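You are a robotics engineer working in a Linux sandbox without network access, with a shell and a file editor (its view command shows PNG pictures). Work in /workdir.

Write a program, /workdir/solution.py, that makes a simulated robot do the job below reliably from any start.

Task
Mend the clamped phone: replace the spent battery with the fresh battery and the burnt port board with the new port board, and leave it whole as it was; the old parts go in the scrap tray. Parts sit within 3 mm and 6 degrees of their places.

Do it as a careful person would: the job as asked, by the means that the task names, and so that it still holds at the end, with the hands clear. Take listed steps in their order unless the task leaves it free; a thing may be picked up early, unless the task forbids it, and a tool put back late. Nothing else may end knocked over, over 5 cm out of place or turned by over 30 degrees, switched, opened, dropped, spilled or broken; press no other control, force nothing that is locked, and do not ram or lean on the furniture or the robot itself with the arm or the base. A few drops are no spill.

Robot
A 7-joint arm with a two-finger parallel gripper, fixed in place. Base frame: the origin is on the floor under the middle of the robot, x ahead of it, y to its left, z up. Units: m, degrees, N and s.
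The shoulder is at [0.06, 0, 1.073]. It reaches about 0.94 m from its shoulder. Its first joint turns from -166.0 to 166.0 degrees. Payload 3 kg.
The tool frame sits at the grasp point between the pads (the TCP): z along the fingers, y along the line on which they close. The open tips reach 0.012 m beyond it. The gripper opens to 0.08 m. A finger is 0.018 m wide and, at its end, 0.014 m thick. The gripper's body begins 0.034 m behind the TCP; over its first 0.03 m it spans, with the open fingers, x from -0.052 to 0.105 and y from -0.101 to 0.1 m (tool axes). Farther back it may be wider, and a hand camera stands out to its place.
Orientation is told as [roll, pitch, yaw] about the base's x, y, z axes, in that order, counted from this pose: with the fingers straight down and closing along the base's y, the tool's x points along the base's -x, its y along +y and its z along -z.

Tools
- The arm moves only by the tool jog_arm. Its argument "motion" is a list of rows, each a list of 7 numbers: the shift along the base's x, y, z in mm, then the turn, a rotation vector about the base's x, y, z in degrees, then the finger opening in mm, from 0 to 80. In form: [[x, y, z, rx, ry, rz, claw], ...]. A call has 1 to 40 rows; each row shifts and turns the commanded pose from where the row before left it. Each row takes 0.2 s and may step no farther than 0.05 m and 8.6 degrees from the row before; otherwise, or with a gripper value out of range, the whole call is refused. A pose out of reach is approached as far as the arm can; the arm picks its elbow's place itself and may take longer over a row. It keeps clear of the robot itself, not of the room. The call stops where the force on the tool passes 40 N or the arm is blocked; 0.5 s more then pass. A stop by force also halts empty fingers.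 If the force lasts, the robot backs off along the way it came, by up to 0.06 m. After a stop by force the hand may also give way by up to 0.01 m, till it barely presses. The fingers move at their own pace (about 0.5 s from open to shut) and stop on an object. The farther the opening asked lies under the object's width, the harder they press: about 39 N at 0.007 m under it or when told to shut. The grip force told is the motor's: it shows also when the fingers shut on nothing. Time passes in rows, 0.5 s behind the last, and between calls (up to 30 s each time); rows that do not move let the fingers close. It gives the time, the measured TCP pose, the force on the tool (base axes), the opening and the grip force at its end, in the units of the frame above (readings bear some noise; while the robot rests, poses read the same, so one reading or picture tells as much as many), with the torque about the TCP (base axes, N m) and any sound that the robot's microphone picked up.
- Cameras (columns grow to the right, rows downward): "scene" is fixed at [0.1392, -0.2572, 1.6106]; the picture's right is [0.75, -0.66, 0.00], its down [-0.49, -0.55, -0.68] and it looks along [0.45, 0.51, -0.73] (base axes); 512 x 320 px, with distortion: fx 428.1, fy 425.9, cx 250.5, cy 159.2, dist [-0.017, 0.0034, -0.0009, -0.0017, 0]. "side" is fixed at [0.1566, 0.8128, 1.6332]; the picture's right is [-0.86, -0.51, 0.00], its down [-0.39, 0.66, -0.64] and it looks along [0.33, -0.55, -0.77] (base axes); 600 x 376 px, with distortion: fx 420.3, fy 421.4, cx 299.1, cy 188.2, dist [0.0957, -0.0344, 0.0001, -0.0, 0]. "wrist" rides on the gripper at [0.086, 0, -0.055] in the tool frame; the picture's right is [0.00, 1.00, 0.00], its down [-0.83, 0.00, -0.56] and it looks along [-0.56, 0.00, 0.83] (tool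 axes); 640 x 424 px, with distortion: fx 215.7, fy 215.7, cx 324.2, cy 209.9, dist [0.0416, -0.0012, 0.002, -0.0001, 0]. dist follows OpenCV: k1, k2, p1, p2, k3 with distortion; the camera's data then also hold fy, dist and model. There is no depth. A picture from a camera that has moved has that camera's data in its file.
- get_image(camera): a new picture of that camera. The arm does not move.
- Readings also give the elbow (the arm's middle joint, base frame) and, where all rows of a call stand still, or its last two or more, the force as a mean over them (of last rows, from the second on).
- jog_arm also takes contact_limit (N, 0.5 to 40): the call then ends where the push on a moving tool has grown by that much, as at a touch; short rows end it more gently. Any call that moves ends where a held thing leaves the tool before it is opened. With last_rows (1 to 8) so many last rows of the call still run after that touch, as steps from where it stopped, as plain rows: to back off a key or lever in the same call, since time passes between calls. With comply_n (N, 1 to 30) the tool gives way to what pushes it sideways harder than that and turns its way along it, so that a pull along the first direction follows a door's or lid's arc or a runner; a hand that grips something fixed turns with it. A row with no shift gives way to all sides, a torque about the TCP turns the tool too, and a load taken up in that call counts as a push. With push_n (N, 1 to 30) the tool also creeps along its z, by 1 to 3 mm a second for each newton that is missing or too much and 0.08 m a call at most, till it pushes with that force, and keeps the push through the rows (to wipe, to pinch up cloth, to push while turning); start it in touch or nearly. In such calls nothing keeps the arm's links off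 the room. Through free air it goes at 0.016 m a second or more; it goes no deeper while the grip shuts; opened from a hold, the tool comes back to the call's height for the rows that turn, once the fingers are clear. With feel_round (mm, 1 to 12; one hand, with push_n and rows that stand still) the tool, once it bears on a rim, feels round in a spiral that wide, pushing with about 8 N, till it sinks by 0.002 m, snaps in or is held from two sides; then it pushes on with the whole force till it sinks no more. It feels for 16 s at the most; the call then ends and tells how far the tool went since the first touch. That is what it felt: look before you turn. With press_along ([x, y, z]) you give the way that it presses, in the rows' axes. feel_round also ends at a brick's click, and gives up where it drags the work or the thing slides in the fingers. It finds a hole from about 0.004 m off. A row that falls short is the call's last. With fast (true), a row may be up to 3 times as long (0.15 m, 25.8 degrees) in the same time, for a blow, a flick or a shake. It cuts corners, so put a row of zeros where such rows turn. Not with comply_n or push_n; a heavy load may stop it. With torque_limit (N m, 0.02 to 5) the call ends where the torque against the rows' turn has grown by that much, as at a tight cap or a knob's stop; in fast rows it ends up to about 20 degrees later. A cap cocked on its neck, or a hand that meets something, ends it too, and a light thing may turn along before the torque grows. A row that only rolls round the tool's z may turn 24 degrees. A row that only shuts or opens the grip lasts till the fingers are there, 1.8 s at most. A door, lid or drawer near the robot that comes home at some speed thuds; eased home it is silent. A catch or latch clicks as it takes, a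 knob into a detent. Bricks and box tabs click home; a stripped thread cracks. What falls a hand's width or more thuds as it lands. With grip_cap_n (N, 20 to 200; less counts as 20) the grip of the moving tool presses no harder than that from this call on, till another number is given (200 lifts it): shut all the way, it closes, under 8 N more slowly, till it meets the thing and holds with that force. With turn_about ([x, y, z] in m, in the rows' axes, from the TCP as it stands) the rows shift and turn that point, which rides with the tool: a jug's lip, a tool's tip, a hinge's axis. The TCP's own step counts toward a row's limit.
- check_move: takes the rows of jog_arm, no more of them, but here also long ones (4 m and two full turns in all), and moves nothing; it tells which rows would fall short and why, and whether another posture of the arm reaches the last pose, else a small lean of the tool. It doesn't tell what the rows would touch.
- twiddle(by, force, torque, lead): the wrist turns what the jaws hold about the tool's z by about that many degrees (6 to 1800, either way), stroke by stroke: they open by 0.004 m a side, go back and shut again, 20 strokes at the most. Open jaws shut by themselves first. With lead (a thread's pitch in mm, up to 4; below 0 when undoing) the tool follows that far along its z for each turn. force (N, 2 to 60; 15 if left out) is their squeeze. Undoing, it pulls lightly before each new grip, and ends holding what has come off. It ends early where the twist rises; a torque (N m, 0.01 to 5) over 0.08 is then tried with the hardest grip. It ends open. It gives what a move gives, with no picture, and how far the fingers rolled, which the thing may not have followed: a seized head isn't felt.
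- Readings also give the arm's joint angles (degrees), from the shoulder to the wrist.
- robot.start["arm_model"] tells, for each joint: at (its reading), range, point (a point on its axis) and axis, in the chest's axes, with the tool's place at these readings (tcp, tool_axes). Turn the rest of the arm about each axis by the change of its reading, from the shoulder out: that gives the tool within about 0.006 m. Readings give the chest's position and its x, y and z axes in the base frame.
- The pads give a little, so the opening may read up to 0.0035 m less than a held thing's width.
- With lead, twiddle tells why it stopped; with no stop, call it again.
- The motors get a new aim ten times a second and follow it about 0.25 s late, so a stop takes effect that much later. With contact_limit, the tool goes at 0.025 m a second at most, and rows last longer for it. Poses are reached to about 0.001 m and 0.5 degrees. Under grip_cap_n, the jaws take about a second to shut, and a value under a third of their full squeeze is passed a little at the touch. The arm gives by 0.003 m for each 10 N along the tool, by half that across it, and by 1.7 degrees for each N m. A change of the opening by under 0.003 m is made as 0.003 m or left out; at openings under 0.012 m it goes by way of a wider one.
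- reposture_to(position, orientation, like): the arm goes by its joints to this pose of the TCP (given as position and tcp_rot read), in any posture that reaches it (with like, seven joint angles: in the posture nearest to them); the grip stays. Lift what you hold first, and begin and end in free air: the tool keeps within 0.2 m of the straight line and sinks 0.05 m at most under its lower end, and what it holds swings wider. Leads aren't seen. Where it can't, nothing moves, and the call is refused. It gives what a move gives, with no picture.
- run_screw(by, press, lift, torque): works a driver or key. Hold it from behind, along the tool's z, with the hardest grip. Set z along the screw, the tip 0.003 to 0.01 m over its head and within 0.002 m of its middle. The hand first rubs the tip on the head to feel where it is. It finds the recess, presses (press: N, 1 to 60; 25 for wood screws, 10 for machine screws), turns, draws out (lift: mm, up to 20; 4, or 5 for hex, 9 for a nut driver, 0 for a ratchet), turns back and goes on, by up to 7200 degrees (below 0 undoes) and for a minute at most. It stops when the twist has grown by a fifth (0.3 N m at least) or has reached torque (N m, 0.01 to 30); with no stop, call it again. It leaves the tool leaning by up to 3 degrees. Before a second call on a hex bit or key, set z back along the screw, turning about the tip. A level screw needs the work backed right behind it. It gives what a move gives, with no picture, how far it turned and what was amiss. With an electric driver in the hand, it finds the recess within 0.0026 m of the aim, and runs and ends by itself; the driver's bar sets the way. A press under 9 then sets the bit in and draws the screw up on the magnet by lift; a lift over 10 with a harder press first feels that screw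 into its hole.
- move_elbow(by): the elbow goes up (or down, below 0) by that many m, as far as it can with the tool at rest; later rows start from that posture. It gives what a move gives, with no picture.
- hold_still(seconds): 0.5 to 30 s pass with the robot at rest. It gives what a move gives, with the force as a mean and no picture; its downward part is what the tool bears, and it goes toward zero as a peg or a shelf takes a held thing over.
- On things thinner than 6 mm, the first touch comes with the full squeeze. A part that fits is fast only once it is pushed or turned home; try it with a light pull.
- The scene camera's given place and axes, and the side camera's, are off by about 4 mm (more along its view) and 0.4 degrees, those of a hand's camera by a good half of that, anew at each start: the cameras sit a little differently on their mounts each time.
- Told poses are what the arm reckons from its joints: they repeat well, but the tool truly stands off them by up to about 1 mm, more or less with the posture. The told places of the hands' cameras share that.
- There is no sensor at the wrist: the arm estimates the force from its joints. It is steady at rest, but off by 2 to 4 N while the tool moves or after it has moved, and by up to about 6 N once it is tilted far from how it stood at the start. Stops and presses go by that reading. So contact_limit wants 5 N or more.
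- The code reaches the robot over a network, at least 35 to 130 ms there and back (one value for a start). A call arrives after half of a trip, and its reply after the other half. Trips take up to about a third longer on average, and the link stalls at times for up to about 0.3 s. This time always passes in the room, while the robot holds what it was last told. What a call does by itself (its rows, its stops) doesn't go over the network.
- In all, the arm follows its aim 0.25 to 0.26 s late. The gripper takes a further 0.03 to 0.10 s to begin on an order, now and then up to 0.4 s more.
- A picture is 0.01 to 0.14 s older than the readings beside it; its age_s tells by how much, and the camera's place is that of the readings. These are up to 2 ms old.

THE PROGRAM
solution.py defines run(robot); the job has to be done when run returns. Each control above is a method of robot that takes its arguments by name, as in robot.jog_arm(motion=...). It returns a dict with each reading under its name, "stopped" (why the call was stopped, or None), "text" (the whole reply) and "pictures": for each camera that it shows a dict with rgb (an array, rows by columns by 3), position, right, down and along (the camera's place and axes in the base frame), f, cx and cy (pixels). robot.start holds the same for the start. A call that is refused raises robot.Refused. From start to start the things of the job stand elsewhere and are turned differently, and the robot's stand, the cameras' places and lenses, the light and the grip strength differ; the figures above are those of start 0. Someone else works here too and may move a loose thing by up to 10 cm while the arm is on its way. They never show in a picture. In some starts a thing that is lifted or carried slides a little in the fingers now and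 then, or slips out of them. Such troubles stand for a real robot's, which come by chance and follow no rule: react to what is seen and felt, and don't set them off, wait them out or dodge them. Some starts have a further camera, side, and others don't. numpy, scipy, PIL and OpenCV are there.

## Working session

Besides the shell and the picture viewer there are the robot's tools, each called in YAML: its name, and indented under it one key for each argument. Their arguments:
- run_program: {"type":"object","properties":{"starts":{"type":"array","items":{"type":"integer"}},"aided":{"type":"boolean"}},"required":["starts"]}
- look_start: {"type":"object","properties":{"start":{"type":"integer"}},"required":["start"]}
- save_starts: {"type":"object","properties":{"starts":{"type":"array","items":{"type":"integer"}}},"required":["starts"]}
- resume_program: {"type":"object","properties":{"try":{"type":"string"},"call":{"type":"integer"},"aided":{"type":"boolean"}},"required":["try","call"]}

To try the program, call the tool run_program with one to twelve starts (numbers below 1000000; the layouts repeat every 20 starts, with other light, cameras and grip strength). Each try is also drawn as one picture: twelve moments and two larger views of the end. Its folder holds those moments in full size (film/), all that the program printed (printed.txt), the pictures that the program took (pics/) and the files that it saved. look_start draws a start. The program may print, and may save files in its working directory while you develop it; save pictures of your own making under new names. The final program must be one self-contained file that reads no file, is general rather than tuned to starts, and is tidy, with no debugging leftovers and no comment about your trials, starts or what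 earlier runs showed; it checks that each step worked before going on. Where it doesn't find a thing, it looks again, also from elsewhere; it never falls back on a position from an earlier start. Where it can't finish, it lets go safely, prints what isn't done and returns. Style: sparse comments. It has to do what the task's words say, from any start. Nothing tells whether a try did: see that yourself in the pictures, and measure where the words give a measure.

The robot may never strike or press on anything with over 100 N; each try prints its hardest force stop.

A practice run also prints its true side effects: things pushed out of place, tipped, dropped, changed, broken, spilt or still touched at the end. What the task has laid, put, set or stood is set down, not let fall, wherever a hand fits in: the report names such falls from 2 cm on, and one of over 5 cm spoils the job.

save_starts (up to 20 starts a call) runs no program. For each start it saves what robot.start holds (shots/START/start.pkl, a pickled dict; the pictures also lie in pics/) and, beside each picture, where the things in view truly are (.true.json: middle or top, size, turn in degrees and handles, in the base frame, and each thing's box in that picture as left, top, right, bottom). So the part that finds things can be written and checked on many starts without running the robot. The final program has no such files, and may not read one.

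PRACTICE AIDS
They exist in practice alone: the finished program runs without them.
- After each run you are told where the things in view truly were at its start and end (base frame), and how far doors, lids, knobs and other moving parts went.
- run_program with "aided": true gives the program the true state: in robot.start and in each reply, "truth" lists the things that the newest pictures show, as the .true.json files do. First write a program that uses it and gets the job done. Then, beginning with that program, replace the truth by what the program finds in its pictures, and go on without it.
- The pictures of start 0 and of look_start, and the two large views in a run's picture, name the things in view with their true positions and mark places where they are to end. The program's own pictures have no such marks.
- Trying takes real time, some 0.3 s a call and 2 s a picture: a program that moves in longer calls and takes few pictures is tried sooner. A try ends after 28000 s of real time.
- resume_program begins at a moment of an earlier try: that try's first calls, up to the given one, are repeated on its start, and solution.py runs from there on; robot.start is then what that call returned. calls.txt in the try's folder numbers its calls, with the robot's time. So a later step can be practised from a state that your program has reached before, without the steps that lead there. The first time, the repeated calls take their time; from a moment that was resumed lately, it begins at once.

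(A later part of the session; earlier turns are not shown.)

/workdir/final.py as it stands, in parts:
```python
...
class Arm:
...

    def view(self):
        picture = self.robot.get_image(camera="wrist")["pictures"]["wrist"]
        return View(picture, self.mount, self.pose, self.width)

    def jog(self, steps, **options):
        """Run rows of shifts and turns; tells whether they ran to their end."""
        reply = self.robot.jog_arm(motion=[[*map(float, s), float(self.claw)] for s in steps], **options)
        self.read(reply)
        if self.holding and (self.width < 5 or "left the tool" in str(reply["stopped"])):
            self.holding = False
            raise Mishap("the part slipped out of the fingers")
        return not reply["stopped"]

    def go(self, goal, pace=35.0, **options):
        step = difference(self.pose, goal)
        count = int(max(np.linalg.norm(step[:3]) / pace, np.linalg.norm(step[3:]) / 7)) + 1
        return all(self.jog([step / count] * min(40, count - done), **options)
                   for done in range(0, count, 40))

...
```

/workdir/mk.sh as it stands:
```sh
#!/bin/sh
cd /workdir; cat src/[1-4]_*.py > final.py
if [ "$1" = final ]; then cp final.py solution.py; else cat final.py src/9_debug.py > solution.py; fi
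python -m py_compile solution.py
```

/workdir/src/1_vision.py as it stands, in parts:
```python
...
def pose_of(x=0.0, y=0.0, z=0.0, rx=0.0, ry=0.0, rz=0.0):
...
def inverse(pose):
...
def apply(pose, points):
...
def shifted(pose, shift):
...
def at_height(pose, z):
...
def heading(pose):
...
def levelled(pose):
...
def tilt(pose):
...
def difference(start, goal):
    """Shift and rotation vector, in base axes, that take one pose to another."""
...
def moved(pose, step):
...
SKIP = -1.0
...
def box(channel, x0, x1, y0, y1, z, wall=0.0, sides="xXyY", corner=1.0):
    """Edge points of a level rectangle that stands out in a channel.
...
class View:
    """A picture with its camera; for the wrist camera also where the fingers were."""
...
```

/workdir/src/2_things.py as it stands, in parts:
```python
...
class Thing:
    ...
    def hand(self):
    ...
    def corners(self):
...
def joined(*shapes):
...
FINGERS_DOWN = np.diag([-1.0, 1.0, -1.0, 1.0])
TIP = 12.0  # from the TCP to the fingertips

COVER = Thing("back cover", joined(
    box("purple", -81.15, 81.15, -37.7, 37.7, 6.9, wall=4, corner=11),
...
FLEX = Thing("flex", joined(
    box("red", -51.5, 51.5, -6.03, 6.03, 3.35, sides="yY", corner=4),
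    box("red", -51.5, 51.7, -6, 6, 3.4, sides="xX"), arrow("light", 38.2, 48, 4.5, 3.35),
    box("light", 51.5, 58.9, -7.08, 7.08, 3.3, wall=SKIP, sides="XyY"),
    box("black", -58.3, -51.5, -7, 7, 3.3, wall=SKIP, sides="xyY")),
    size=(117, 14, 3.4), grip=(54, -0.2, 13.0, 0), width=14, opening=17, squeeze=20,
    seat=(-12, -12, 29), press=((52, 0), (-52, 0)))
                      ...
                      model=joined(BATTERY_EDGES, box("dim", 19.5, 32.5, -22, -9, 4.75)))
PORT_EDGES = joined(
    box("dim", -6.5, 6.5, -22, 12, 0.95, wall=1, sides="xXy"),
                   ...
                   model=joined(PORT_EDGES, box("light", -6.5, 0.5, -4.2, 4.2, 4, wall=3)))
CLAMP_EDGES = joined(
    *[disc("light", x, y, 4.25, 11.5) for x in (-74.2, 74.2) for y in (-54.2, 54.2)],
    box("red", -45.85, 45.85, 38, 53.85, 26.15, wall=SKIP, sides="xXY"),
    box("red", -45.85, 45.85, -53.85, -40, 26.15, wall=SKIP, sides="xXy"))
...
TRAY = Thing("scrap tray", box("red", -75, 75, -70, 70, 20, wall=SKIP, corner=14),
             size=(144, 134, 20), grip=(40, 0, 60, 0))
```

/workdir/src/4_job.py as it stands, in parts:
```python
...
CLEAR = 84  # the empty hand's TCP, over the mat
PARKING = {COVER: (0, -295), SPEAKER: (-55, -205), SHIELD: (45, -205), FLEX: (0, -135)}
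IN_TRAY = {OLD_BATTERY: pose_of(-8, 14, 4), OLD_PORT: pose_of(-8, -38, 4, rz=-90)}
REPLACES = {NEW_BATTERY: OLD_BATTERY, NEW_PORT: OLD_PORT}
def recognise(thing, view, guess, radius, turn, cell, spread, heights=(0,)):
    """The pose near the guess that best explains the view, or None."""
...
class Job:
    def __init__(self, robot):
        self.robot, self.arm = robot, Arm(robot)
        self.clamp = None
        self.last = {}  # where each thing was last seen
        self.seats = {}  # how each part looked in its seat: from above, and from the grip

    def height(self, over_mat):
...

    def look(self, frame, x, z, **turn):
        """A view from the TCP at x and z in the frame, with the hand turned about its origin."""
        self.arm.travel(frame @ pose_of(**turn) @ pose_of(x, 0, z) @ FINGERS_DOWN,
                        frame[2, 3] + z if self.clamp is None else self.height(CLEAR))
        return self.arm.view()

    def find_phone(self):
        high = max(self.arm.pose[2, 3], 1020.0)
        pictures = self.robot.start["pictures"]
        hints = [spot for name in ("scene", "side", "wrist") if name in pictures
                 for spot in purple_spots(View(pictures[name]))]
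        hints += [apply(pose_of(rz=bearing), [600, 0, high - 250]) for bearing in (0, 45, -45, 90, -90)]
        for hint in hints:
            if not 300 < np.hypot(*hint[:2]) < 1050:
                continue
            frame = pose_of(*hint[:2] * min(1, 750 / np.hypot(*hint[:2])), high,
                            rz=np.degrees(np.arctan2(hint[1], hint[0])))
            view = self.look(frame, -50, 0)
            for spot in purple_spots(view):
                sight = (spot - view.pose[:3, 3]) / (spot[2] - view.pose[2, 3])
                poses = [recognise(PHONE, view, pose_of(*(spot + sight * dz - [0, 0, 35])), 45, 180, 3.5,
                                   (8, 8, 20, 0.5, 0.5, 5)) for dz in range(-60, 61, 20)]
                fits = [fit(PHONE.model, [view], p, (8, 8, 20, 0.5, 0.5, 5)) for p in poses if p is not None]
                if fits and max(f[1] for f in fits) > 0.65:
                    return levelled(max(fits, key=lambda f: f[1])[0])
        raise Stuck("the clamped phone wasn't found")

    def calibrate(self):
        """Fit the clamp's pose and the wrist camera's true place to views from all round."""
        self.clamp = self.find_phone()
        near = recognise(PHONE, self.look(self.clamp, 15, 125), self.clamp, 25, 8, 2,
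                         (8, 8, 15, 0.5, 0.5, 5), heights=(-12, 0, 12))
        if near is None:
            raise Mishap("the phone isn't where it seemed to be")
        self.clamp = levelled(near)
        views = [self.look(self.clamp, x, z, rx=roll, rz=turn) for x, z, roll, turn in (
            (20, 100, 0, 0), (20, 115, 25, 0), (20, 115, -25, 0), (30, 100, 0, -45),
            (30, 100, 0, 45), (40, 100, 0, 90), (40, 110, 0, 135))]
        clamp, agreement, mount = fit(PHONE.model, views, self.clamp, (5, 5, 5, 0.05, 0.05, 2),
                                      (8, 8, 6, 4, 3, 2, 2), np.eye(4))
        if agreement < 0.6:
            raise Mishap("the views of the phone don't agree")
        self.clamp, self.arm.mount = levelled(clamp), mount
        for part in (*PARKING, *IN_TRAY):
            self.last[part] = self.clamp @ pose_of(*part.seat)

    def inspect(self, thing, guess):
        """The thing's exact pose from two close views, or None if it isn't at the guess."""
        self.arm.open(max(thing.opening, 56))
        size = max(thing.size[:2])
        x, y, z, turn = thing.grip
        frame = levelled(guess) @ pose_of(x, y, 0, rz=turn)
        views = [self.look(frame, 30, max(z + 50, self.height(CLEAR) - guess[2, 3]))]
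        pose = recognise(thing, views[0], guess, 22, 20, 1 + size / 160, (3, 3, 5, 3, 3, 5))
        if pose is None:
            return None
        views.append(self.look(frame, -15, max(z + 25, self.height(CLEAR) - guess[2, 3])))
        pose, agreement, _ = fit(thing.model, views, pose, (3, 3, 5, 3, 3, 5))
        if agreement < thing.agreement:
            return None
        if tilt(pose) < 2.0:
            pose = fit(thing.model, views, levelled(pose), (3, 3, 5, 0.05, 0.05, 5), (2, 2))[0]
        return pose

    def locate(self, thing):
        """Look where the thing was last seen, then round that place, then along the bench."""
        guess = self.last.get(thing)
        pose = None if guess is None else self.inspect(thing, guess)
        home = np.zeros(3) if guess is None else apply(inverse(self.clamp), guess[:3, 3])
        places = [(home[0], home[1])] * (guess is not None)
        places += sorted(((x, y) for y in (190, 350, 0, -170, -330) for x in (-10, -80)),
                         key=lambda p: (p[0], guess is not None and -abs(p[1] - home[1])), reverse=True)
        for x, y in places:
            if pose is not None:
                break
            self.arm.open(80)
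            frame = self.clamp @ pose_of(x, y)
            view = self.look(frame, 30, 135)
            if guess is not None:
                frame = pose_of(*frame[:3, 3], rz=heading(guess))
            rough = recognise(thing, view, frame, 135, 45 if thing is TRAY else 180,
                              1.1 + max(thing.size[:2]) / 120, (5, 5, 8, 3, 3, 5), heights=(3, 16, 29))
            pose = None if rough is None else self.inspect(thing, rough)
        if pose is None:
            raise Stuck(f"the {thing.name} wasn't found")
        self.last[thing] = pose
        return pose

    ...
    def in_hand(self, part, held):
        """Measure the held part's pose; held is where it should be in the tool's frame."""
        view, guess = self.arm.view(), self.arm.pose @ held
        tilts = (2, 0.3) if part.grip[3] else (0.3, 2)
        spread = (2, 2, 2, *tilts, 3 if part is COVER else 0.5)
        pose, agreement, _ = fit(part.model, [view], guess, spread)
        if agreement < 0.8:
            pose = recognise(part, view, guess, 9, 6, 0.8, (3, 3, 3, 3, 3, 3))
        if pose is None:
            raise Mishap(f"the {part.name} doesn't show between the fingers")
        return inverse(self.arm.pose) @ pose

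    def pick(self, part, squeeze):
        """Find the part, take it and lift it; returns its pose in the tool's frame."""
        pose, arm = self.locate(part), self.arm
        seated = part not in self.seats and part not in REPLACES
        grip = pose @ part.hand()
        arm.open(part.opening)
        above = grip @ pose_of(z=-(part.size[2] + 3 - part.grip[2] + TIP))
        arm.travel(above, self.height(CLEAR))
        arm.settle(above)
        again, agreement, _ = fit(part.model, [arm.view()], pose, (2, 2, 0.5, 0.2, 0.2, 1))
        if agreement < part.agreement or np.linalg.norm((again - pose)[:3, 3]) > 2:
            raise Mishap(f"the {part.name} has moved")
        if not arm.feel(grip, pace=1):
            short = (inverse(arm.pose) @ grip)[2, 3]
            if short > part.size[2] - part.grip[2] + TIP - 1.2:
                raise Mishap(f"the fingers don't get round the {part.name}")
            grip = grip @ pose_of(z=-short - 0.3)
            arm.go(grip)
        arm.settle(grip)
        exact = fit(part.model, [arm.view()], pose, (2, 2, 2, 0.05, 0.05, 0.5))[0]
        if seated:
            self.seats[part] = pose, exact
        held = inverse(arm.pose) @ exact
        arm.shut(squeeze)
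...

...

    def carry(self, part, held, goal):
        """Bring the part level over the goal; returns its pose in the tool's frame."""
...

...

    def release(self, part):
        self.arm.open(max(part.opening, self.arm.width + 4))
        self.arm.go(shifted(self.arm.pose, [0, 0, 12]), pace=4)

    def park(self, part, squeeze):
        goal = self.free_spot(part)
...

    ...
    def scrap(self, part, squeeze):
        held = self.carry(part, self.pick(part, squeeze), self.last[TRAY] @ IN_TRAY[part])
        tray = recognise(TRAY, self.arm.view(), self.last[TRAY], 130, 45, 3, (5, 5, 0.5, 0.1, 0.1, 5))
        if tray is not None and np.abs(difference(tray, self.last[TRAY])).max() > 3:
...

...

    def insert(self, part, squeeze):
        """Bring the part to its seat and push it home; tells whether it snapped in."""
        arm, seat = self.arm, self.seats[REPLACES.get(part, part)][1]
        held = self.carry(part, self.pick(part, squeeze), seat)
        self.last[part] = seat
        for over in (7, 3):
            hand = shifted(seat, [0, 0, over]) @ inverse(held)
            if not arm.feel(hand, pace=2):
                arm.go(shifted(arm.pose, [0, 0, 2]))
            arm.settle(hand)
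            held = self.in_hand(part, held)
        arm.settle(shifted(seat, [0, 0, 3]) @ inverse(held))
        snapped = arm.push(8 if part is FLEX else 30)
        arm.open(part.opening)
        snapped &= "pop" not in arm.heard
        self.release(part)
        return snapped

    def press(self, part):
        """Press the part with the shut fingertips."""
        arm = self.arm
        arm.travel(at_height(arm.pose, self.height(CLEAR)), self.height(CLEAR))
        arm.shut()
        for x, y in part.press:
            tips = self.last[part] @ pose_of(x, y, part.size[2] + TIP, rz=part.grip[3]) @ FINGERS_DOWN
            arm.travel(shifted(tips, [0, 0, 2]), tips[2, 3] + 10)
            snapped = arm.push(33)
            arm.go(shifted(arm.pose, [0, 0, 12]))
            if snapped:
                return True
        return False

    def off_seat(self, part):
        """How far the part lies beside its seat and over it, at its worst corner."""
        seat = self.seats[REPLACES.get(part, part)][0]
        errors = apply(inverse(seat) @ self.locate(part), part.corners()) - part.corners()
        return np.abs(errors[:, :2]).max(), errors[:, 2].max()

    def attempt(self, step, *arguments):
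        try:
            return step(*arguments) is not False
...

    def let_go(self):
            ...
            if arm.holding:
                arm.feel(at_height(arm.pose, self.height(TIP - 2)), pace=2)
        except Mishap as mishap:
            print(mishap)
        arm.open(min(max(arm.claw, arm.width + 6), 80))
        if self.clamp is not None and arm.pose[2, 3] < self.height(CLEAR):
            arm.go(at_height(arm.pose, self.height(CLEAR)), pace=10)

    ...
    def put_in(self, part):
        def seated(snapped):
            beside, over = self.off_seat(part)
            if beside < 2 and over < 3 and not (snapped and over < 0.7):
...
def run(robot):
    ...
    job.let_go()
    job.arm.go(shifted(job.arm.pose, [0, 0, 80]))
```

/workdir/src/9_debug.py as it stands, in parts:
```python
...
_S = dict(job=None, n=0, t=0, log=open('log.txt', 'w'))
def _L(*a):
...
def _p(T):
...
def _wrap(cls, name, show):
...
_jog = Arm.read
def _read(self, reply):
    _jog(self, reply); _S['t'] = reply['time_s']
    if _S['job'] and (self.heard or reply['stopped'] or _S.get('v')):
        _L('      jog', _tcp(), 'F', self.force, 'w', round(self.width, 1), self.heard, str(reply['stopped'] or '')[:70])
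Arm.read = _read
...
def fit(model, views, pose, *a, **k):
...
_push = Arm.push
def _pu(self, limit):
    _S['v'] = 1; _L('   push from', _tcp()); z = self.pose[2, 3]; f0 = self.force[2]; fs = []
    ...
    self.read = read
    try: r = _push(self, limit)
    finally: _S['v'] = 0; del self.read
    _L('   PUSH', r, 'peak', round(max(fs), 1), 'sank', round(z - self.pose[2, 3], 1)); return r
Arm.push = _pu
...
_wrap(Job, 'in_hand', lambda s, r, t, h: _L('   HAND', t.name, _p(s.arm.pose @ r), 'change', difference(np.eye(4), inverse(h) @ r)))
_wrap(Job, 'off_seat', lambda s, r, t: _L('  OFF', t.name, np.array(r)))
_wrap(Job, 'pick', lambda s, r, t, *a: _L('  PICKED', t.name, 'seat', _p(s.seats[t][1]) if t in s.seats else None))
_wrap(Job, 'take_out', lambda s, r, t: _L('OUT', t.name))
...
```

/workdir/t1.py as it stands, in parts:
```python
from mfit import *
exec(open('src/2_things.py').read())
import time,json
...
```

```bash
cd /workdir; python - <<'E'
s=open('src/2_things.py').read()
a=s.index('PORT_EDGES = joined('); b=s.index('CLAMP_EDGES')
s=s[:a]+'''GOLD_PAD = box("warm", -0.7, 4.2, -17.05, -6.9, 1.45, sides="XyY")
OLD_PORT = Thing("burnt port board", joined(
    GOLD_PAD, box("dim", -6.55, 6.55, -16, 11, 1.0, wall=1, sides="xX"),
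    box("black", -6.4, 6.4, 12.3, 20.8, 5, wall=SKIP, sides="xXY")),
    size=(13, 44, 5), grip=(0, 22, 13.7, 90), width=13, opening=19, seat=(-69, 0, 27),
    press=((3, 12),), tint=(3.5, 0, 1, -1, 0.12))
NEW_PORT = replace(OLD_PORT, name="new port board", tint=(3.5, 0, 1, 0.12, 1), model=joined(
    GOLD_PAD, box("blue", -6.45, 6.45, -21.95, 12, 1.3, wall=1, sides="xXy"),
    box("black", -6.3, 6.3, 12.3, 20.75, 5, wall=3.5), box("black", -2.8, -0.8, -18.7, -16.6, 1.6),
    box("light", -6.3, 0.6, -4.2, 4.3, 3.7, wall=SKIP, sides="XyY")))
'''+s[b:]
s=s.replace('grip=(54, -0.2, 13.0, 0)','grip=(54, -0.2, 12.2, 0)')
open('src/2_things.py','w').write(s)
E
cat > src/3_arm.py <<'E'


# ---------------------------------------------------------------- the arm


class Mishap(Exception):
    """A step went wrong in a way that looking again and retrying may mend."""


class Stuck(Exception):
    """The job can't go on."""


class Arm:
    """Keeps the measured pose and the commanded one (aim); they differ by up to a millimetre."""

    def __init__(self, robot):
        self.robot = robot
        self.mount = np.eye(4)
        self.holding = self.snapped = False
        self.read(robot.start)
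        self.aim, self.claw = self.pose, min(self.width, 80.0)

    def read(self, reply):
        self.pose = pose_of(*np.array(reply["position"]) * 1000, *reply["tcp_rot"]) @ FINGERS_DOWN
        self.width = reply["width"] * 1000
        self.force = np.array(reply["ft_force"], float)
        for line in reply["text"].split("\n"):
            if line.startswith("heard") and ("snap" in line or "pop" in line):
                self.snapped = line.rfind("snap") > line.rfind("pop")

    def view(self):
        picture = self.robot.get_image(camera="wrist")["pictures"]["wrist"]
        return View(picture, self.mount, self.pose, self.width)

    def jog(self, step, count=1, **options):
        """Repeat a shift and turn; tells whether the rows ran to their end."""
        reply = self.robot.jog_arm(motion=[[*map(float, step), float(self.claw)]] * count, **options)
        self.read(reply)
        self.aim = moved(self.aim, np.asarray(step, float) * count)
        if reply["stopped"]:
            way = np.asarray(step[:3]) / (np.linalg.norm(step[:3]) + 1e-9)
            self.aim = shifted(self.aim, way * (way @ (self.pose - self.aim)[:3, 3]))
            if np.abs(difference(self.aim, self.pose)).max() > 1.2:
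                self.aim = self.pose
        if self.holding and (self.width < 5 or "left the tool" in str(reply["stopped"])):
            self.holding = False
            raise Mishap("the part slipped out of the fingers")
        return not reply["stopped"]

    def go(self, goal, pace=35.0, **options):
        step = difference(self.aim, goal)
        count = int(max(np.linalg.norm(step[:3]) / pace, np.linalg.norm(step[3:]) / 7)) + 1
        free = all(self.jog(step / count, min(40, count - done), **options)
                   for done in range(0, count, 40))
        error = difference(self.aim, self.pose)
        if np.abs(error).max() > 3:
            self.aim = self.pose
        elif free and np.abs(step).max() > 8:
            self.aim = moved(self.aim, 0.2 * error)
        return free

    def lift(self, by, pace=10.0):
        return self.go(shifted(self.aim, [0, 0, by]), pace)

    def feel(self, goal, pace=5.0):
        """Go until something is touched; tells whether the way was free."""
        return self.go(goal, pace, contact_limit=6)

    def travel(self, goal, floor, opening=None):
        """Go to a pose by way of heights no lower than floor, and take the opening up there."""
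        if self.aim[2, 3] < floor - 1 and not self.go(at_height(self.aim, floor), pace=20):
            raise Mishap("the hand can't rise")
        self.claw = opening or self.claw
        stops = [at_height(goal, max(goal[2, 3], floor))]
        turn = self.wrist_turn(goal) - self.wrist_turn(self.aim)
        if abs(turn) > 120:
            stops.insert(0, moved(self.aim, np.r_[(stops[0] - self.aim)[:3, 3], 0, 0, turn] / 2))
        if not all(self.go(stop) for stop in stops):
            raise Mishap("the arm was stopped on its way")
        if goal[2, 3] < floor and not self.feel(goal):
            raise Mishap("something is in the way")

    @staticmethod
    def wrist_turn(pose):
        """The hand's heading from the arm's own, unwrapped along the range of the last joint."""
        return (heading(pose) - np.degrees(np.arctan2(pose[1, 3], pose[0, 3])) + 135) % 360 - 135

    def open(self, width):
        self.holding, self.claw = False, min(width, 80.0)
        self.jog(np.zeros(6))

    def shut(self, squeeze=200):
        self.claw = 0.0
        self.jog(np.zeros(6), 2, grip_cap_n=squeeze)

    def pull(self):
        """Draw the held part straight up till it comes free."""
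        for rows in (6, 3, 3):
            if self.jog([0, 0, 1.5, 0, 0, 0], rows) and self.aim[2, 3] - self.pose[2, 3] < 2.5:
                return True
        return False

    def push(self, limit, steer=None):
        """Push down until a snap or the limit, steering at first touch; then take the load off."""
        rest, start, load = self.force[2], self.aim[2, 3], 0.0
        inward = SHOULDER - self.pose[:2, 3]
        inward /= np.linalg.norm(inward)
        self.snapped = False
        while load < limit and start - self.aim[2, 3] < 26 and not self.snapped:
            if load > 3.5 and steer:
                steer = steer()
                continue
            # Under load the arm yields outwards, so it is led inwards by as much.
            step = np.r_[0.2 * inward, -1.5] if load > 3.5 else (0, 0, -1.0)
            if not self.jog(np.r_[step, 0, 0, 0]):
                break
            load = self.force[2] - rest
        self.jog(difference(self.aim, self.pose))
E
python - <<'E'
s=open('/workdir/src/2_things.py').read()
s=s.replace('TIP = 12.0  # from the TCP to the fingertips\n','TIP = 12.0  # from the TCP to the fingertips\nSHOULDER = np.array([60.0, 0.0])\n')
open('/workdir/src/2_things.py','w').write(s)
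s=open('/workdir/src/4_job.py').read()
def rep(a,b,new):
    global s
    i=s.index(a); j=s.index(b,i); s=s[:i]+new+s[j:]
rep('    def look(self','    def find_phone','''    def view(self):
        """A wrist picture; near the clamp, the camera's place is corrected by the clamp itself."""
        view = self.arm.view()
        if self.seats and np.linalg.norm((view.tool - self.clamp)[:2, 3]) < 130:
            seen, agreement, _ = fit(CLAMP_EDGES, [view], self.clamp, (0.7, 0.7, 0.7, 0.04, 0.04, 0.1),
                                     (3, 2, 2))
            if agreement > 0.3:
                view.pose = self.clamp @ inverse(seen) @ view.pose
        return view

    def look(self, frame, x, z, opening=80, y=0, **turn):
        """A view from the TCP at x, y and z in the frame, with the hand turned about its origin."""
        goal = frame @ pose_of(**turn) @ pose_of(x, y, z) @ FINGERS_DOWN
        floor = goal[2, 3] if self.clamp is None else self.height(CLEAR)
        self.arm.travel(at_height(goal, max(goal[2, 3], floor)), floor, opening)
        return self.view()

''')
rep('        views = [self.look(self.clamp, x, z, rx','        clamp, agreement','''        views = [self.look(self.clamp, x, z, y=y, rx=roll, rz=turn) for x, y, z, roll, turn in (
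            (-20, 70, 100, 0, 0), (20, 0, 115, -25, 0), (20, 0, 115, 25, 0), (20, -70, 100, 0, 0),
            (30, 0, 100, 0, -45), (30, 0, 100, 0, 45), (40, 50, 100, 0, 90), (40, 0, 110, 0, 135))]
''')
s=s.replace('''            self.last[part] = self.clamp @ pose_of(*part.seat)
''','''            self.last[part] = self.seats[part] = self.clamp @ pose_of(*part.seat)
''')
s=s.replace("self.seats = {}  # how each part looked in its seat: from above, and from the grip","self.seats = {}")
rep('    def inspect(','    def locate(','''    def inspect(self, thing, guess):
        """The thing's exact pose from two close views, or None if it isn't at the guess."""
        x, y, z, turn = thing.grip
        frame = levelled(guess) @ pose_of(x, y, 0, rz=turn)
        views = [self.look(frame, 30, z + 50)]
        pose = recognise(thing, views[0], guess, 22, 20, 1 + max(thing.size) / 160, (3, 3, 5, 3, 3, 5))
        if pose is None:
            return None
        views.append(self.look(frame, -15, z + 25))
        pose, agreement, _ = fit(thing.model, views, pose, (3, 3, 5, 3, 3, 5))
        if agreement < thing.agreement:
            return None
        level, flat_agreement, _ = fit(thing.model, views, levelled(pose), (3, 3, 5, 0.03, 0.03, 5))
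        rise = np.ptp(apply(pose, thing.corners())[:, 2])
        return level if rise < 0.7 or (tilt(pose) < 4 and flat_agreement > agreement - 0.05) else pose

''')
s=s.replace('''            self.arm.open(80)
            frame = self.clamp @ pose_of(x, y)
            view = self.look(frame, 30, 135)''','''            frame = self.clamp @ pose_of(x, y)
            view = self.look(frame, -20, 135)''')
s=s.replace("for x in (-10, -80))","for x in (-20, -90))")
s=s.replace('''        self.arm.open(80)
        view = self.look(self.clamp @ pose_of(0, wanted[1]), 50, 150)''','''        view = self.look(self.clamp @ pose_of(0, wanted[1]), 0, 160)''')
s=s.replace("view, guess = self.arm.view(), self.arm.pose @ held","view, guess = self.view(), self.arm.pose @ held")
rep('    def pick(','    def carry(','''    def pick(self, part, squeeze):
        """Find the part, take it and lift it; returns its pose in the tool's frame."""
        pose, arm = self.locate(part), self.arm
        depth = part.size[2] + TIP - part.grip[2]
        grip = pose @ part.hand()
        arm.travel(grip @ pose_of(z=-depth - 3), self.height(CLEAR), part.opening)
        again, agreement, _ = fit(part.model, [self.view()], pose, (2, 2, 0.5, 0.2, 0.2, 1))
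        if agreement < 0.8 * part.agreement or np.linalg.norm((again - pose)[:3, 3]) > 2:
            raise Mishap(f"the {part.name} has moved")
        if not arm.feel(grip, pace=1) and (inverse(arm.pose) @ grip)[2, 3] > depth - 1.0:
            raise Mishap(f"the fingers don't get round the {part.name}")
        held = inverse(arm.pose) @ fit(part.model, [self.view()], pose, (2, 2, 2, 0.05, 0.05, 0.5))[0]
        arm.shut(squeeze)
        if not -4.5 < arm.width - part.width < 2:
            raise Mishap(f"the {part.name} isn't well between the fingers")
        arm.holding = True
        if not arm.pull():
            raise Mishap(f"the {part.name} won't come up")
        return self.in_hand(part, held)

''')
rep('    def release(','    def park(','''    def release(self, part):
        self.arm.open(max(part.opening, self.arm.width + 4))
        self.arm.lift(12, pace=4)

''')
s=s.replace("recognise(TRAY, self.arm.view()","recognise(TRAY, self.view()")
rep('    def insert(','    def attempt(','''    def insert(self, part, squeeze):
        """Bring the part to its seat and push it home; tells whether it snapped in."""
        arm, seat = self.arm, self.seats[REPLACES.get(part, part)]
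        held = self.carry(part, self.pick(part, squeeze), seat)
        self.last[part] = seat
        for over in (7, 3):
            if not arm.feel(shifted(seat, [0, 0, over]) @ inverse(held), pace=2):
                arm.lift(2)
            held = self.in_hand(part, held)

        def steer():
            for _ in range(4):
                pose = arm.pose @ self.in_hand(part, held)
                if self.offset(part, pose)[0] < 0.55 or arm.snapped:
                    break
                arm.jog(difference(arm.pose, seat @ inverse(pose) @ arm.pose) * (0.8, 0.8, 0, 0, 0, 0.8))

        arm.go(at_height(seat @ inverse(held), arm.aim[2, 3]))
        arm.push(4 if part is FLEX else 30, steer)
        self.release(part)
        return arm.snapped

    def press(self, part):
        """Press the part home with the shut fingertips; tells whether it snapped in."""
        arm = self.arm
        arm.shut()
        for x, y in part.press:
            tips = levelled(self.last[part]) @ pose_of(x, y, part.size[2] + TIP, rz=part.grip[3])
            arm.travel(shifted(tips, [0, 0, 3]) @ FINGERS_DOWN, self.height(CLEAR))
            arm.push(33)
            arm.lift(12)
            if arm.snapped:
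                break
        return arm.snapped

    def offset(self, part, pose):
        """How far the pose lies beside the part's seat and over it, at its worst corner."""
        seat = self.seats[REPLACES.get(part, part)]
        errors = apply(inverse(seat) @ pose, part.corners()) - part.corners()
        return np.abs(errors[:, :2]).max(), errors[:, 2].max()

''')
s=s.replace("beside, over = self.off_seat(part)","beside, over = self.offset(part, self.locate(part))")
s=s.replace("        arm.open(min(max(arm.claw, arm.width + 6), 80))\n","        arm.open(max(arm.claw, arm.width + 5))\n")
s=s.replace("arm.feel(at_height(arm.pose, self.height(TIP - 2)), pace=2)","arm.feel(at_height(arm.aim, self.height(TIP - 2)), pace=2)")
s=s.replace("arm.go(at_height(arm.pose, self.height(CLEAR)), pace=10)","arm.lift(self.height(CLEAR) - arm.aim[2, 3])")
s=s.replace("    job.arm.go(shifted(job.arm.pose, [0, 0, 80]))","    job.arm.lift(80)")
s=s.replace("OLD_PORT: pose_of(-8, -38, 4, rz=-90)","OLD_PORT: pose_of(-8, -34, 4, rz=-90)")
open('/workdir/src/4_job.py','w').write(s)
s=open('/workdir/src/9_debug.py').read()
s=s.replace("_jog(self, reply); _S['t'] = reply['time_s']","_jog(self, reply); _S['t'] = reply['time_s']; self.heard = ' '.join(l for l in reply['text'].split('\\n') if l.startswith('heard'))")
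s=s.replace("def _pu(self, limit):","def _pu(self, limit, *a):").replace("_push(self, limit)\n","_push(self, limit, *a)\n").replace("_L('   PUSH', r,","_L('   PUSH', self.snapped,")
s=s.replace("_wrap(Job, 'off_seat', lambda s, r, t: _L('  OFF', t.name, np.array(r)))","_wrap(Job, 'offset', lambda s, r, t, p: _L('  OFF', t.name, np.array(r)))")
s=s.replace(", 'seat', _p(s.seats[t][1]) if t in s.seats else None))","))")
s=s.replace("'w', round(self.width, 1), self.heard","'w', round(self.width, 1), 'lag', (self.pose - self.aim)[:3, 3].round(1) if 0 else '', self.heard").replace("'lag', (self.pose - self.aim)[:3, 3].round(1) if 0 else '', ","")
s+='''
_jv = Job.view
def _jview(self):
    v = _jv(self); d = _pk.load(open(f"v{v.n:03d}.pkl", 'rb')); d['pose'] = v.pose; _pk.dump(d, open(f"v{v.n:03d}.pkl", 'wb'))
    return v
Job.view = _jview
'''
open('/workdir/src/9_debug.py','w').write(s)
E
./mk.sh
```

```text
(no output)
```

run_program:
  starts: [1,6,15]

```text
start 1: the program ran to its end; ended at 484 s after 437 calls; force stops 0; side effects: none; picture: runs/021_start1/film.png
truly, at the start (base frame, m): new port board middle [0.629, 0.319, 0.757], turned -71.0 degrees; fresh battery middle [0.708, 0.346, 0.757], turned -71.0 degrees; purple back cover middle [0.745, 0.15, 0.784], turned -90.0 degrees; scrap top [0.725, 0.502, 0.746], turned 0.0 degrees
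truly, at the end (base frame, m): new port board middle [0.629, 0.319, 0.757], turned -71.0 degrees; fresh battery middle [0.708, 0.346, 0.757], turned -71.0 degrees; flex cable middle [0.808, 0.049, 0.744], turned -88.0 degrees; shield cover middle [0.79, -0.055, 0.744], turned -90.0 degrees; loudspeaker middle [0.69, -0.055, 0.746], turned -90.0 degrees; purple back cover middle [0.746, -0.145, 0.756], turned -90.0 degrees; spent battery middle [0.706, 0.49, 0.749], turned -90.0 degrees; burnt port board middle [0.706, 0.42, 0.745], turned -172.0 degrees; scrap top [0.725, 0.5, 0.746], turned 0.0 degrees; scrap tray middle [0.725, 0.5, 0.752], turned 0.0 degrees; spares board middle [0.683, 0.338, 0.748], turned -71.0 degrees; screen spray middle [0.597, 0.8, 0.8], turned -90.0 degrees; cleaning caddy middle [0.77, 0.875, 0.755], turned -90.0 degrees
the fingers don't get round the flex; trying again
the flex has moved; trying again
the flex isn't well between the fingers; trying again
the flex isn't well between the fingers; trying again
the part slipped out of the fingers; trying again
the burnt port board doesn't show between the fingers; trying again
the burnt port board isn't well between the fingers; trying again
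the burnt port board isn't well between the fingers; trying again
the burnt port board isn't well between the fingers; trying again
the burnt port board isn't well between the fingers; trying again
the burnt port board isn't well between the fingers; trying again
Stopped: the burnt port board couldn't be taken out and put aside. Not done: take out the burnt port board; put in the new port board; put in the fresh battery; put in the flex; put in the shield; put in the loudspeaker; put in the back cover.

start 6: the program ran to its end; ended at 350 s after 327 calls; force stops 0; side effects: none; picture: runs/021_start6/film.png
truly, at the start (base frame, m): new port board middle [0.734, 0.368, 0.757], turned -94.0 degrees; fresh battery middle [0.817, 0.363, 0.757], turned -94.0 degrees; purple back cover middle [0.745, 0.15, 0.784], turned -90.0 degrees; scrap top [0.725, 0.502, 0.746], turned 0.0 degrees
truly, at the end (base frame, m): new port board middle [0.734, 0.368, 0.757], turned -94.0 degrees; fresh battery middle [0.817, 0.363, 0.757], turned -94.0 degrees; flex cable middle [0.747, 0.016, 0.744], turned -90.0 degrees; shield cover middle [0.79, -0.055, 0.744], turned -90.0 degrees; purple back cover middle [0.745, -0.145, 0.756], turned -90.0 degrees; spent battery middle [0.701, 0.488, 0.749], turned -90.0 degrees; burnt port board middle [0.703, 0.45, 0.749], turned -179.0 degrees; scrap top [0.725, 0.499, 0.746], turned 0.0 degrees; spares board middle [0.791, 0.364, 0.748], turned -94.0 degrees; scrap tray middle [0.725, 0.499, 0.752], turned 0.0 degrees; phone leaflet middle [1.081, 0.08, 0.873], turned -97.0 degrees
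the burnt port board isn't well between the fingers; trying again
the burnt port board isn't well between the fingers; trying again
the burnt port board isn't well between the fingers; trying again
the burnt port board isn't well between the fingers; trying again
the burnt port board isn't well between the fingers; trying again
Stopped: the burnt port board couldn't be taken out and put aside. Not done: take out the burnt port board; put in the new port board; put in the fresh battery; put in the flex; put in the shield; put in the loudspeaker; put in the back cover.

start 15: the program ran to its end; ended at 529 s after 534 calls; force stops 0; side effects: none; picture: runs/021_start15/film.png
truly, at the start (base frame, m): new port board middle [0.155, 0.584, 0.757], turned -16.0 degrees; fresh battery middle [0.178, 0.665, 0.757], turned -16.0 degrees; purple back cover middle [0.279, 0.492, 0.784], turned -45.0 degrees; scrap top [0.016, 0.726, 0.746], turned 45.0 degrees
truly, at the end (base frame, m): new port board middle [0.23, 0.443, 0.772], turned -45.0 degrees; fresh battery middle [0.275, 0.487, 0.772], turned -45.0 degrees; purple back cover middle [0.279, 0.492, 0.784], turned -45.0 degrees; spent battery middle [0.008, 0.754, 0.749], turned -45.0 degrees; burnt port board middle [0.034, 0.697, 0.749], turned -136.0 degrees; scrap top [0.016, 0.726, 0.746], turned 45.0 degrees; spares board middle [0.171, 0.639, 0.748], turned -16.0 degrees; phone leaflet middle [0.577, 0.644, 0.873], turned -49.0 degrees; scrap tray middle [0.016, 0.726, 0.752], turned 45.0 degrees
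the fingers don't get round the flex; trying again
the fingers don't get round the flex; trying again
the fingers don't get round the flex; trying again
the shield has moved; trying again
The phone is mended.
```

```bash
cd /workdir && ls runs | tail -20 && wc -l src/*.py && cat mk.sh && grep -v ' fit ' runs/021_start6/log.txt | head -300
```

```text
004_start0
005_start0
006_start0
007_start0
008_start0
009_start0
010_start0
011_start0
012_start0
013_start0
014_start0
015_start0
016_start0
017_start0
018_start0
019_start0
020_start0
021_start1
021_start15
021_start6
  273 src/1_vision.py
   95 src/2_things.py
  119 src/3_arm.py
  338 src/4_job.py
   72 src/9_debug.py
  897 total
#!/bin/sh
cd /workdir; cat src/[1-4]_*.py > final.py
if [ "$1" = final ]; then cp final.py solution.py; else cat final.py src/9_debug.py > solution.py; fi
python -m py_compile solution.py
22 CAL [745.2  149.85 741.5    0.     0.    -0.02] [-0.42 -2.63  0.47 -0.4  -0.08  0.13]
32   LOC new port board [-11.55 217.87  11.68   0.    -0.    -3.49]
39   LOC fresh battery [ 66.87 213.79  12.21   0.    -0.    -3.49]
44   LOC scrap tray [-32.69 338.13  13.27   0.    -0.     0.06]
48   SPOT back cover [   0. -295.    0.    0.    0.    0.]
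52   LOC back cover [-0.39 -0.04 28.21  0.01 -0.02 -0.01]
60    shut [-4.2  -0.05 49.6  -0.1   0.   -0.08] 37.7
62       jog [-4.3   0.05 58.8  -0.1   0.   -0.08] F [ 2.4 -1.7 -1.9] w 38.0 heard: pop 
62    HAND back cover [ 0.56 -0.26 36.79  0.19 -0.27 -0.01] change [ 0.39  0.5  -0.64  0.17 -0.15 -0.  ]
62   PICKED back cover
65    HAND back cover [  -0.51 -294.48   42.92   -0.28   -0.14    0.04] change [-0.4   0.76  0.55 -0.27 -0.08  0.05]
70       jog [  -3.49 -294.95   21.5    -0.2     0.2    -0.08] F [ 1.5 -0.4  1.5] w 38.0  stopped in row 8: the force on the tool changed by as much as was aske
76   LOC back cover [   0.67 -295.04   -0.19    0.     -0.03   -0.03]
76 OUT back cover
77   SPOT loudspeaker [ -56. -205.    0.    0.    0.    0.]
81   LOC loudspeaker [-67.38  -0.03  26.23   0.85  -4.44   0.17]
87       jog [-67.8    0.32  42.1    0.92  -4.2    0.45] F [-0.4 -1.5  0.5] w 62.9  stopped in row 8: the force on the tool changed by as much as was aske
88    shut [-67.8   -0.08  42.1    0.92  -4.2    0.45] 55.1
90       jog [-67.9    0.12  50.8    0.92  -4.2    0.45] F [-0.1 -0.5 -1.4] w 55.1 heard: pop 
90    HAND loudspeaker [-67.8   -0.01  34.8    0.58  -0.6    0.58] change [-0.72  0.28 -0.15 -0.24  3.85  0.32]
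90   PICKED loudspeaker
93    HAND loudspeaker [ -55.45 -204.46   43.57   -0.17   -0.04    0.19] change [-0.06  0.24  1.07 -0.05 -0.04 -0.05]
98       jog [ -55.22 -204.87   15.3     0.41   -3.7     0.23] F [-1.4 -2.2 -0.7] w 55.1  stopped in row 7: the force on the tool changed by as much as was aske
103   LOC loudspeaker [ -55.54 -204.99   -0.17    0.     -0.     -0.22]
103 OUT loudspeaker
104   SPOT shield [  44. -205.    0.    0.    0.    0.]
108   LOC shield [54.81  0.02 29.28 -0.   -0.    0.05]
115    shut [54.6   0.17 41.9   0.1   0.    0.12] 55.1
117       jog [55.    0.27 50.6   0.1   0.    0.12] F [ 0.7 -1.4 -1.9] w 55.1 heard: pop 
117    HAND shield [54.92  0.13 37.98  0.03  0.13  0.03] change [ 0.09  0.46 -0.13 -0.07  0.13 -0.06]
117   PICKED shield
119    HAND shield [  43.89 -204.3    42.88    0.      0.08    0.02] change [-0.21 -0.44  0.11 -0.13 -0.05 -0.11]
124       jog [  44.58 -204.54   13.      0.      0.      0.12] F [ 0.2 -1.6  0.4] w 55.1  stopped in row 6: the force on the tool changed by as much as was aske
129   LOC shield [  44.12 -204.66    0.79   -0.     -0.      0.  ]
129 OUT shield
131   SPOT flex [   0. -135.    0.    0.    0.    0.]
134   LOC flex [-11.91 -12.1   29.11  -0.    -0.    -0.  ]
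141    shut [ 42.01 -11.84  43.2    0.4   -0.2    0.02] 13.0
143       jog [ 42.01 -12.64  50.7    0.3   -0.2    0.02] F [ 1.4 -1.3 -1.8] w 13.0 heard: pop 
143    HAND flex [-12.33 -12.6   37.14   0.2    0.33  -0.16] change [-0.48  0.08  0.72 -0.    0.33 -0.03]
143   PICKED flex
146    HAND flex [  -1.65 -135.04   44.54    0.09    0.34   -0.03] change [-1.13  0.38  1.58 -0.    0.31  0.03]
150       jog [  55.25 -134.43   13.9     0.5    -0.9     0.12] F [ 1.4 -1.9  1.1] w 13.0  stopped in row 7: the force on the tool changed by as much as was aske
156   LOC flex [   0.44 -134.4     2.21    0.      0.      0.05]
156 OUT flex
158   LOC spent battery [-11.17  -0.11  26.88   0.    -0.01   0.  ]
165    shut [-10.5    0.24  41.     0.1    0.     0.12] 54.9
167       jog [-11.1    0.04  49.3    0.1    0.     0.12] F [ 0.5 -0.5 -0.7] w 54.9 heard: pop 
167    HAND spent battery [-11.71  -0.2   35.22   0.08  -0.17   0.02] change [ 0.24  0.41 -0.22  0.07 -0.16  0.04]
167   PICKED spent battery
171    HAND spent battery [-38.68 326.25  42.72   0.18  -0.24   0.26] change [ 0.07  0.28 -0.41  0.2  -0.16  0.24]
189   LOC spent battery [-48.52 339.71   2.27   0.    -0.     0.2 ]
191   LOC scrap tray [-39.11 357.77  11.8   -0.    -0.    -0.02]
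191 OUT spent battery
196   LOC burnt port board [-69.09  -0.04  26.33  -0.     0.    -0.05]
203    shut [-69.21  21.72  41.    -0.24  -0.24  89.82] 12.2
204       jog [-68.91  21.42  49.5    0.     0.    89.82] F [ 2.7  0.3 -1.4] w 12.2 heard: pop 
204    HAND burnt port board [-68.88   0.95  33.81   0.94   0.15   0.25] change [-0.08  1.19 -1.03  0.94 -0.05  0.11]
204   PICKED burnt port board
209    HAND burnt port board [-50.3  309.73  43.8   -0.31   0.87 -86.28] change [-0.07  0.08  0.57 -0.78  0.42 -0.13]
210    HAND burnt port board [-47.69 307.61  43.98  -0.28   1.66 -87.52] change [ 0.02  0.17 -0.04 -0.67  0.44 -0.25]
248   LOC burnt port board [ -1.35 -14.15  29.47  -0.     0.   -90.18]
251   LOC scrap tray [-26.3  339.44   6.51   0.    -0.     0.02]
255   LOC burnt port board [ -1.25 -14.11  29.48   0.     0.   -90.04]
262    shut [ 20.31 -13.54  43.9    0.     0.     0.02] 0.0
262 MISHAP the burnt port board isn't well between the fingers [ 20.31 -13.54  43.9    0.     0.     0.02]
267   LOC burnt port board [ -1.06 -14.12  29.17  -0.     0.   -90.04]
271   LOC scrap tray [-25.82 340.65   5.52   0.    -0.    -0.04]
274   LOC burnt port board [ -1.21 -14.09  29.24  -0.     0.   -90.04]
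281    shut [ 20.71 -13.64  42.7    0.    -0.1    0.02] 0.0
281 MISHAP the burnt port board isn't well between the fingers [ 20.71 -13.64  42.7    0.    -0.1    0.02]
286   LOC burnt port board [ -1.21 -14.07  29.32  -0.     0.   -90.02]
290   LOC scrap tray [-23.48 344.34   2.93   0.     0.    -0.07]
293   LOC burnt port board [ -1.4  -14.1   29.47  -0.     0.   -90.07]
300    shut [ 20.51 -14.24  43.7    0.1   -0.2    0.02] 0.0
300 MISHAP the burnt port board isn't well between the fingers [ 20.51 -14.24  43.7    0.1   -0.2    0.02]
305   LOC burnt port board [ -1.18 -14.14  29.09   0.     0.   -90.05]
308   LOC scrap tray [-23.46 344.48   2.72   0.    -0.    -0.01]
312   LOC burnt port board [ -1.   -14.17  29.38  -0.     0.   -90.06]
318    shut [ 20.71 -14.34  43.3    0.1    0.1   -0.08] 0.0
318 MISHAP the burnt port board isn't well between the fingers [ 20.71 -14.34  43.3    0.1    0.1   -0.08]
324   LOC burnt port board [ -1.25 -14.1   29.56   0.     0.   -90.12]
327   LOC scrap tray [-24.18 343.05   3.47   0.    -0.     0.  ]
331   LOC burnt port board [ -1.19 -14.1   29.56  -0.     0.   -90.15]
337    shut [ 20.81 -13.74  43.5    0.     0.    -0.08] 0.0
337 MISHAP the burnt port board isn't well between the fingers [ 20.81 -13.74  43.5    0.     0.    -0.08]
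342   LOC burnt port board [ -1.47 -14.14  29.68  -0.     0.   -89.98]
346   LOC scrap tray [-23.03 345.39   2.18   0.    -0.    -0.01]
```

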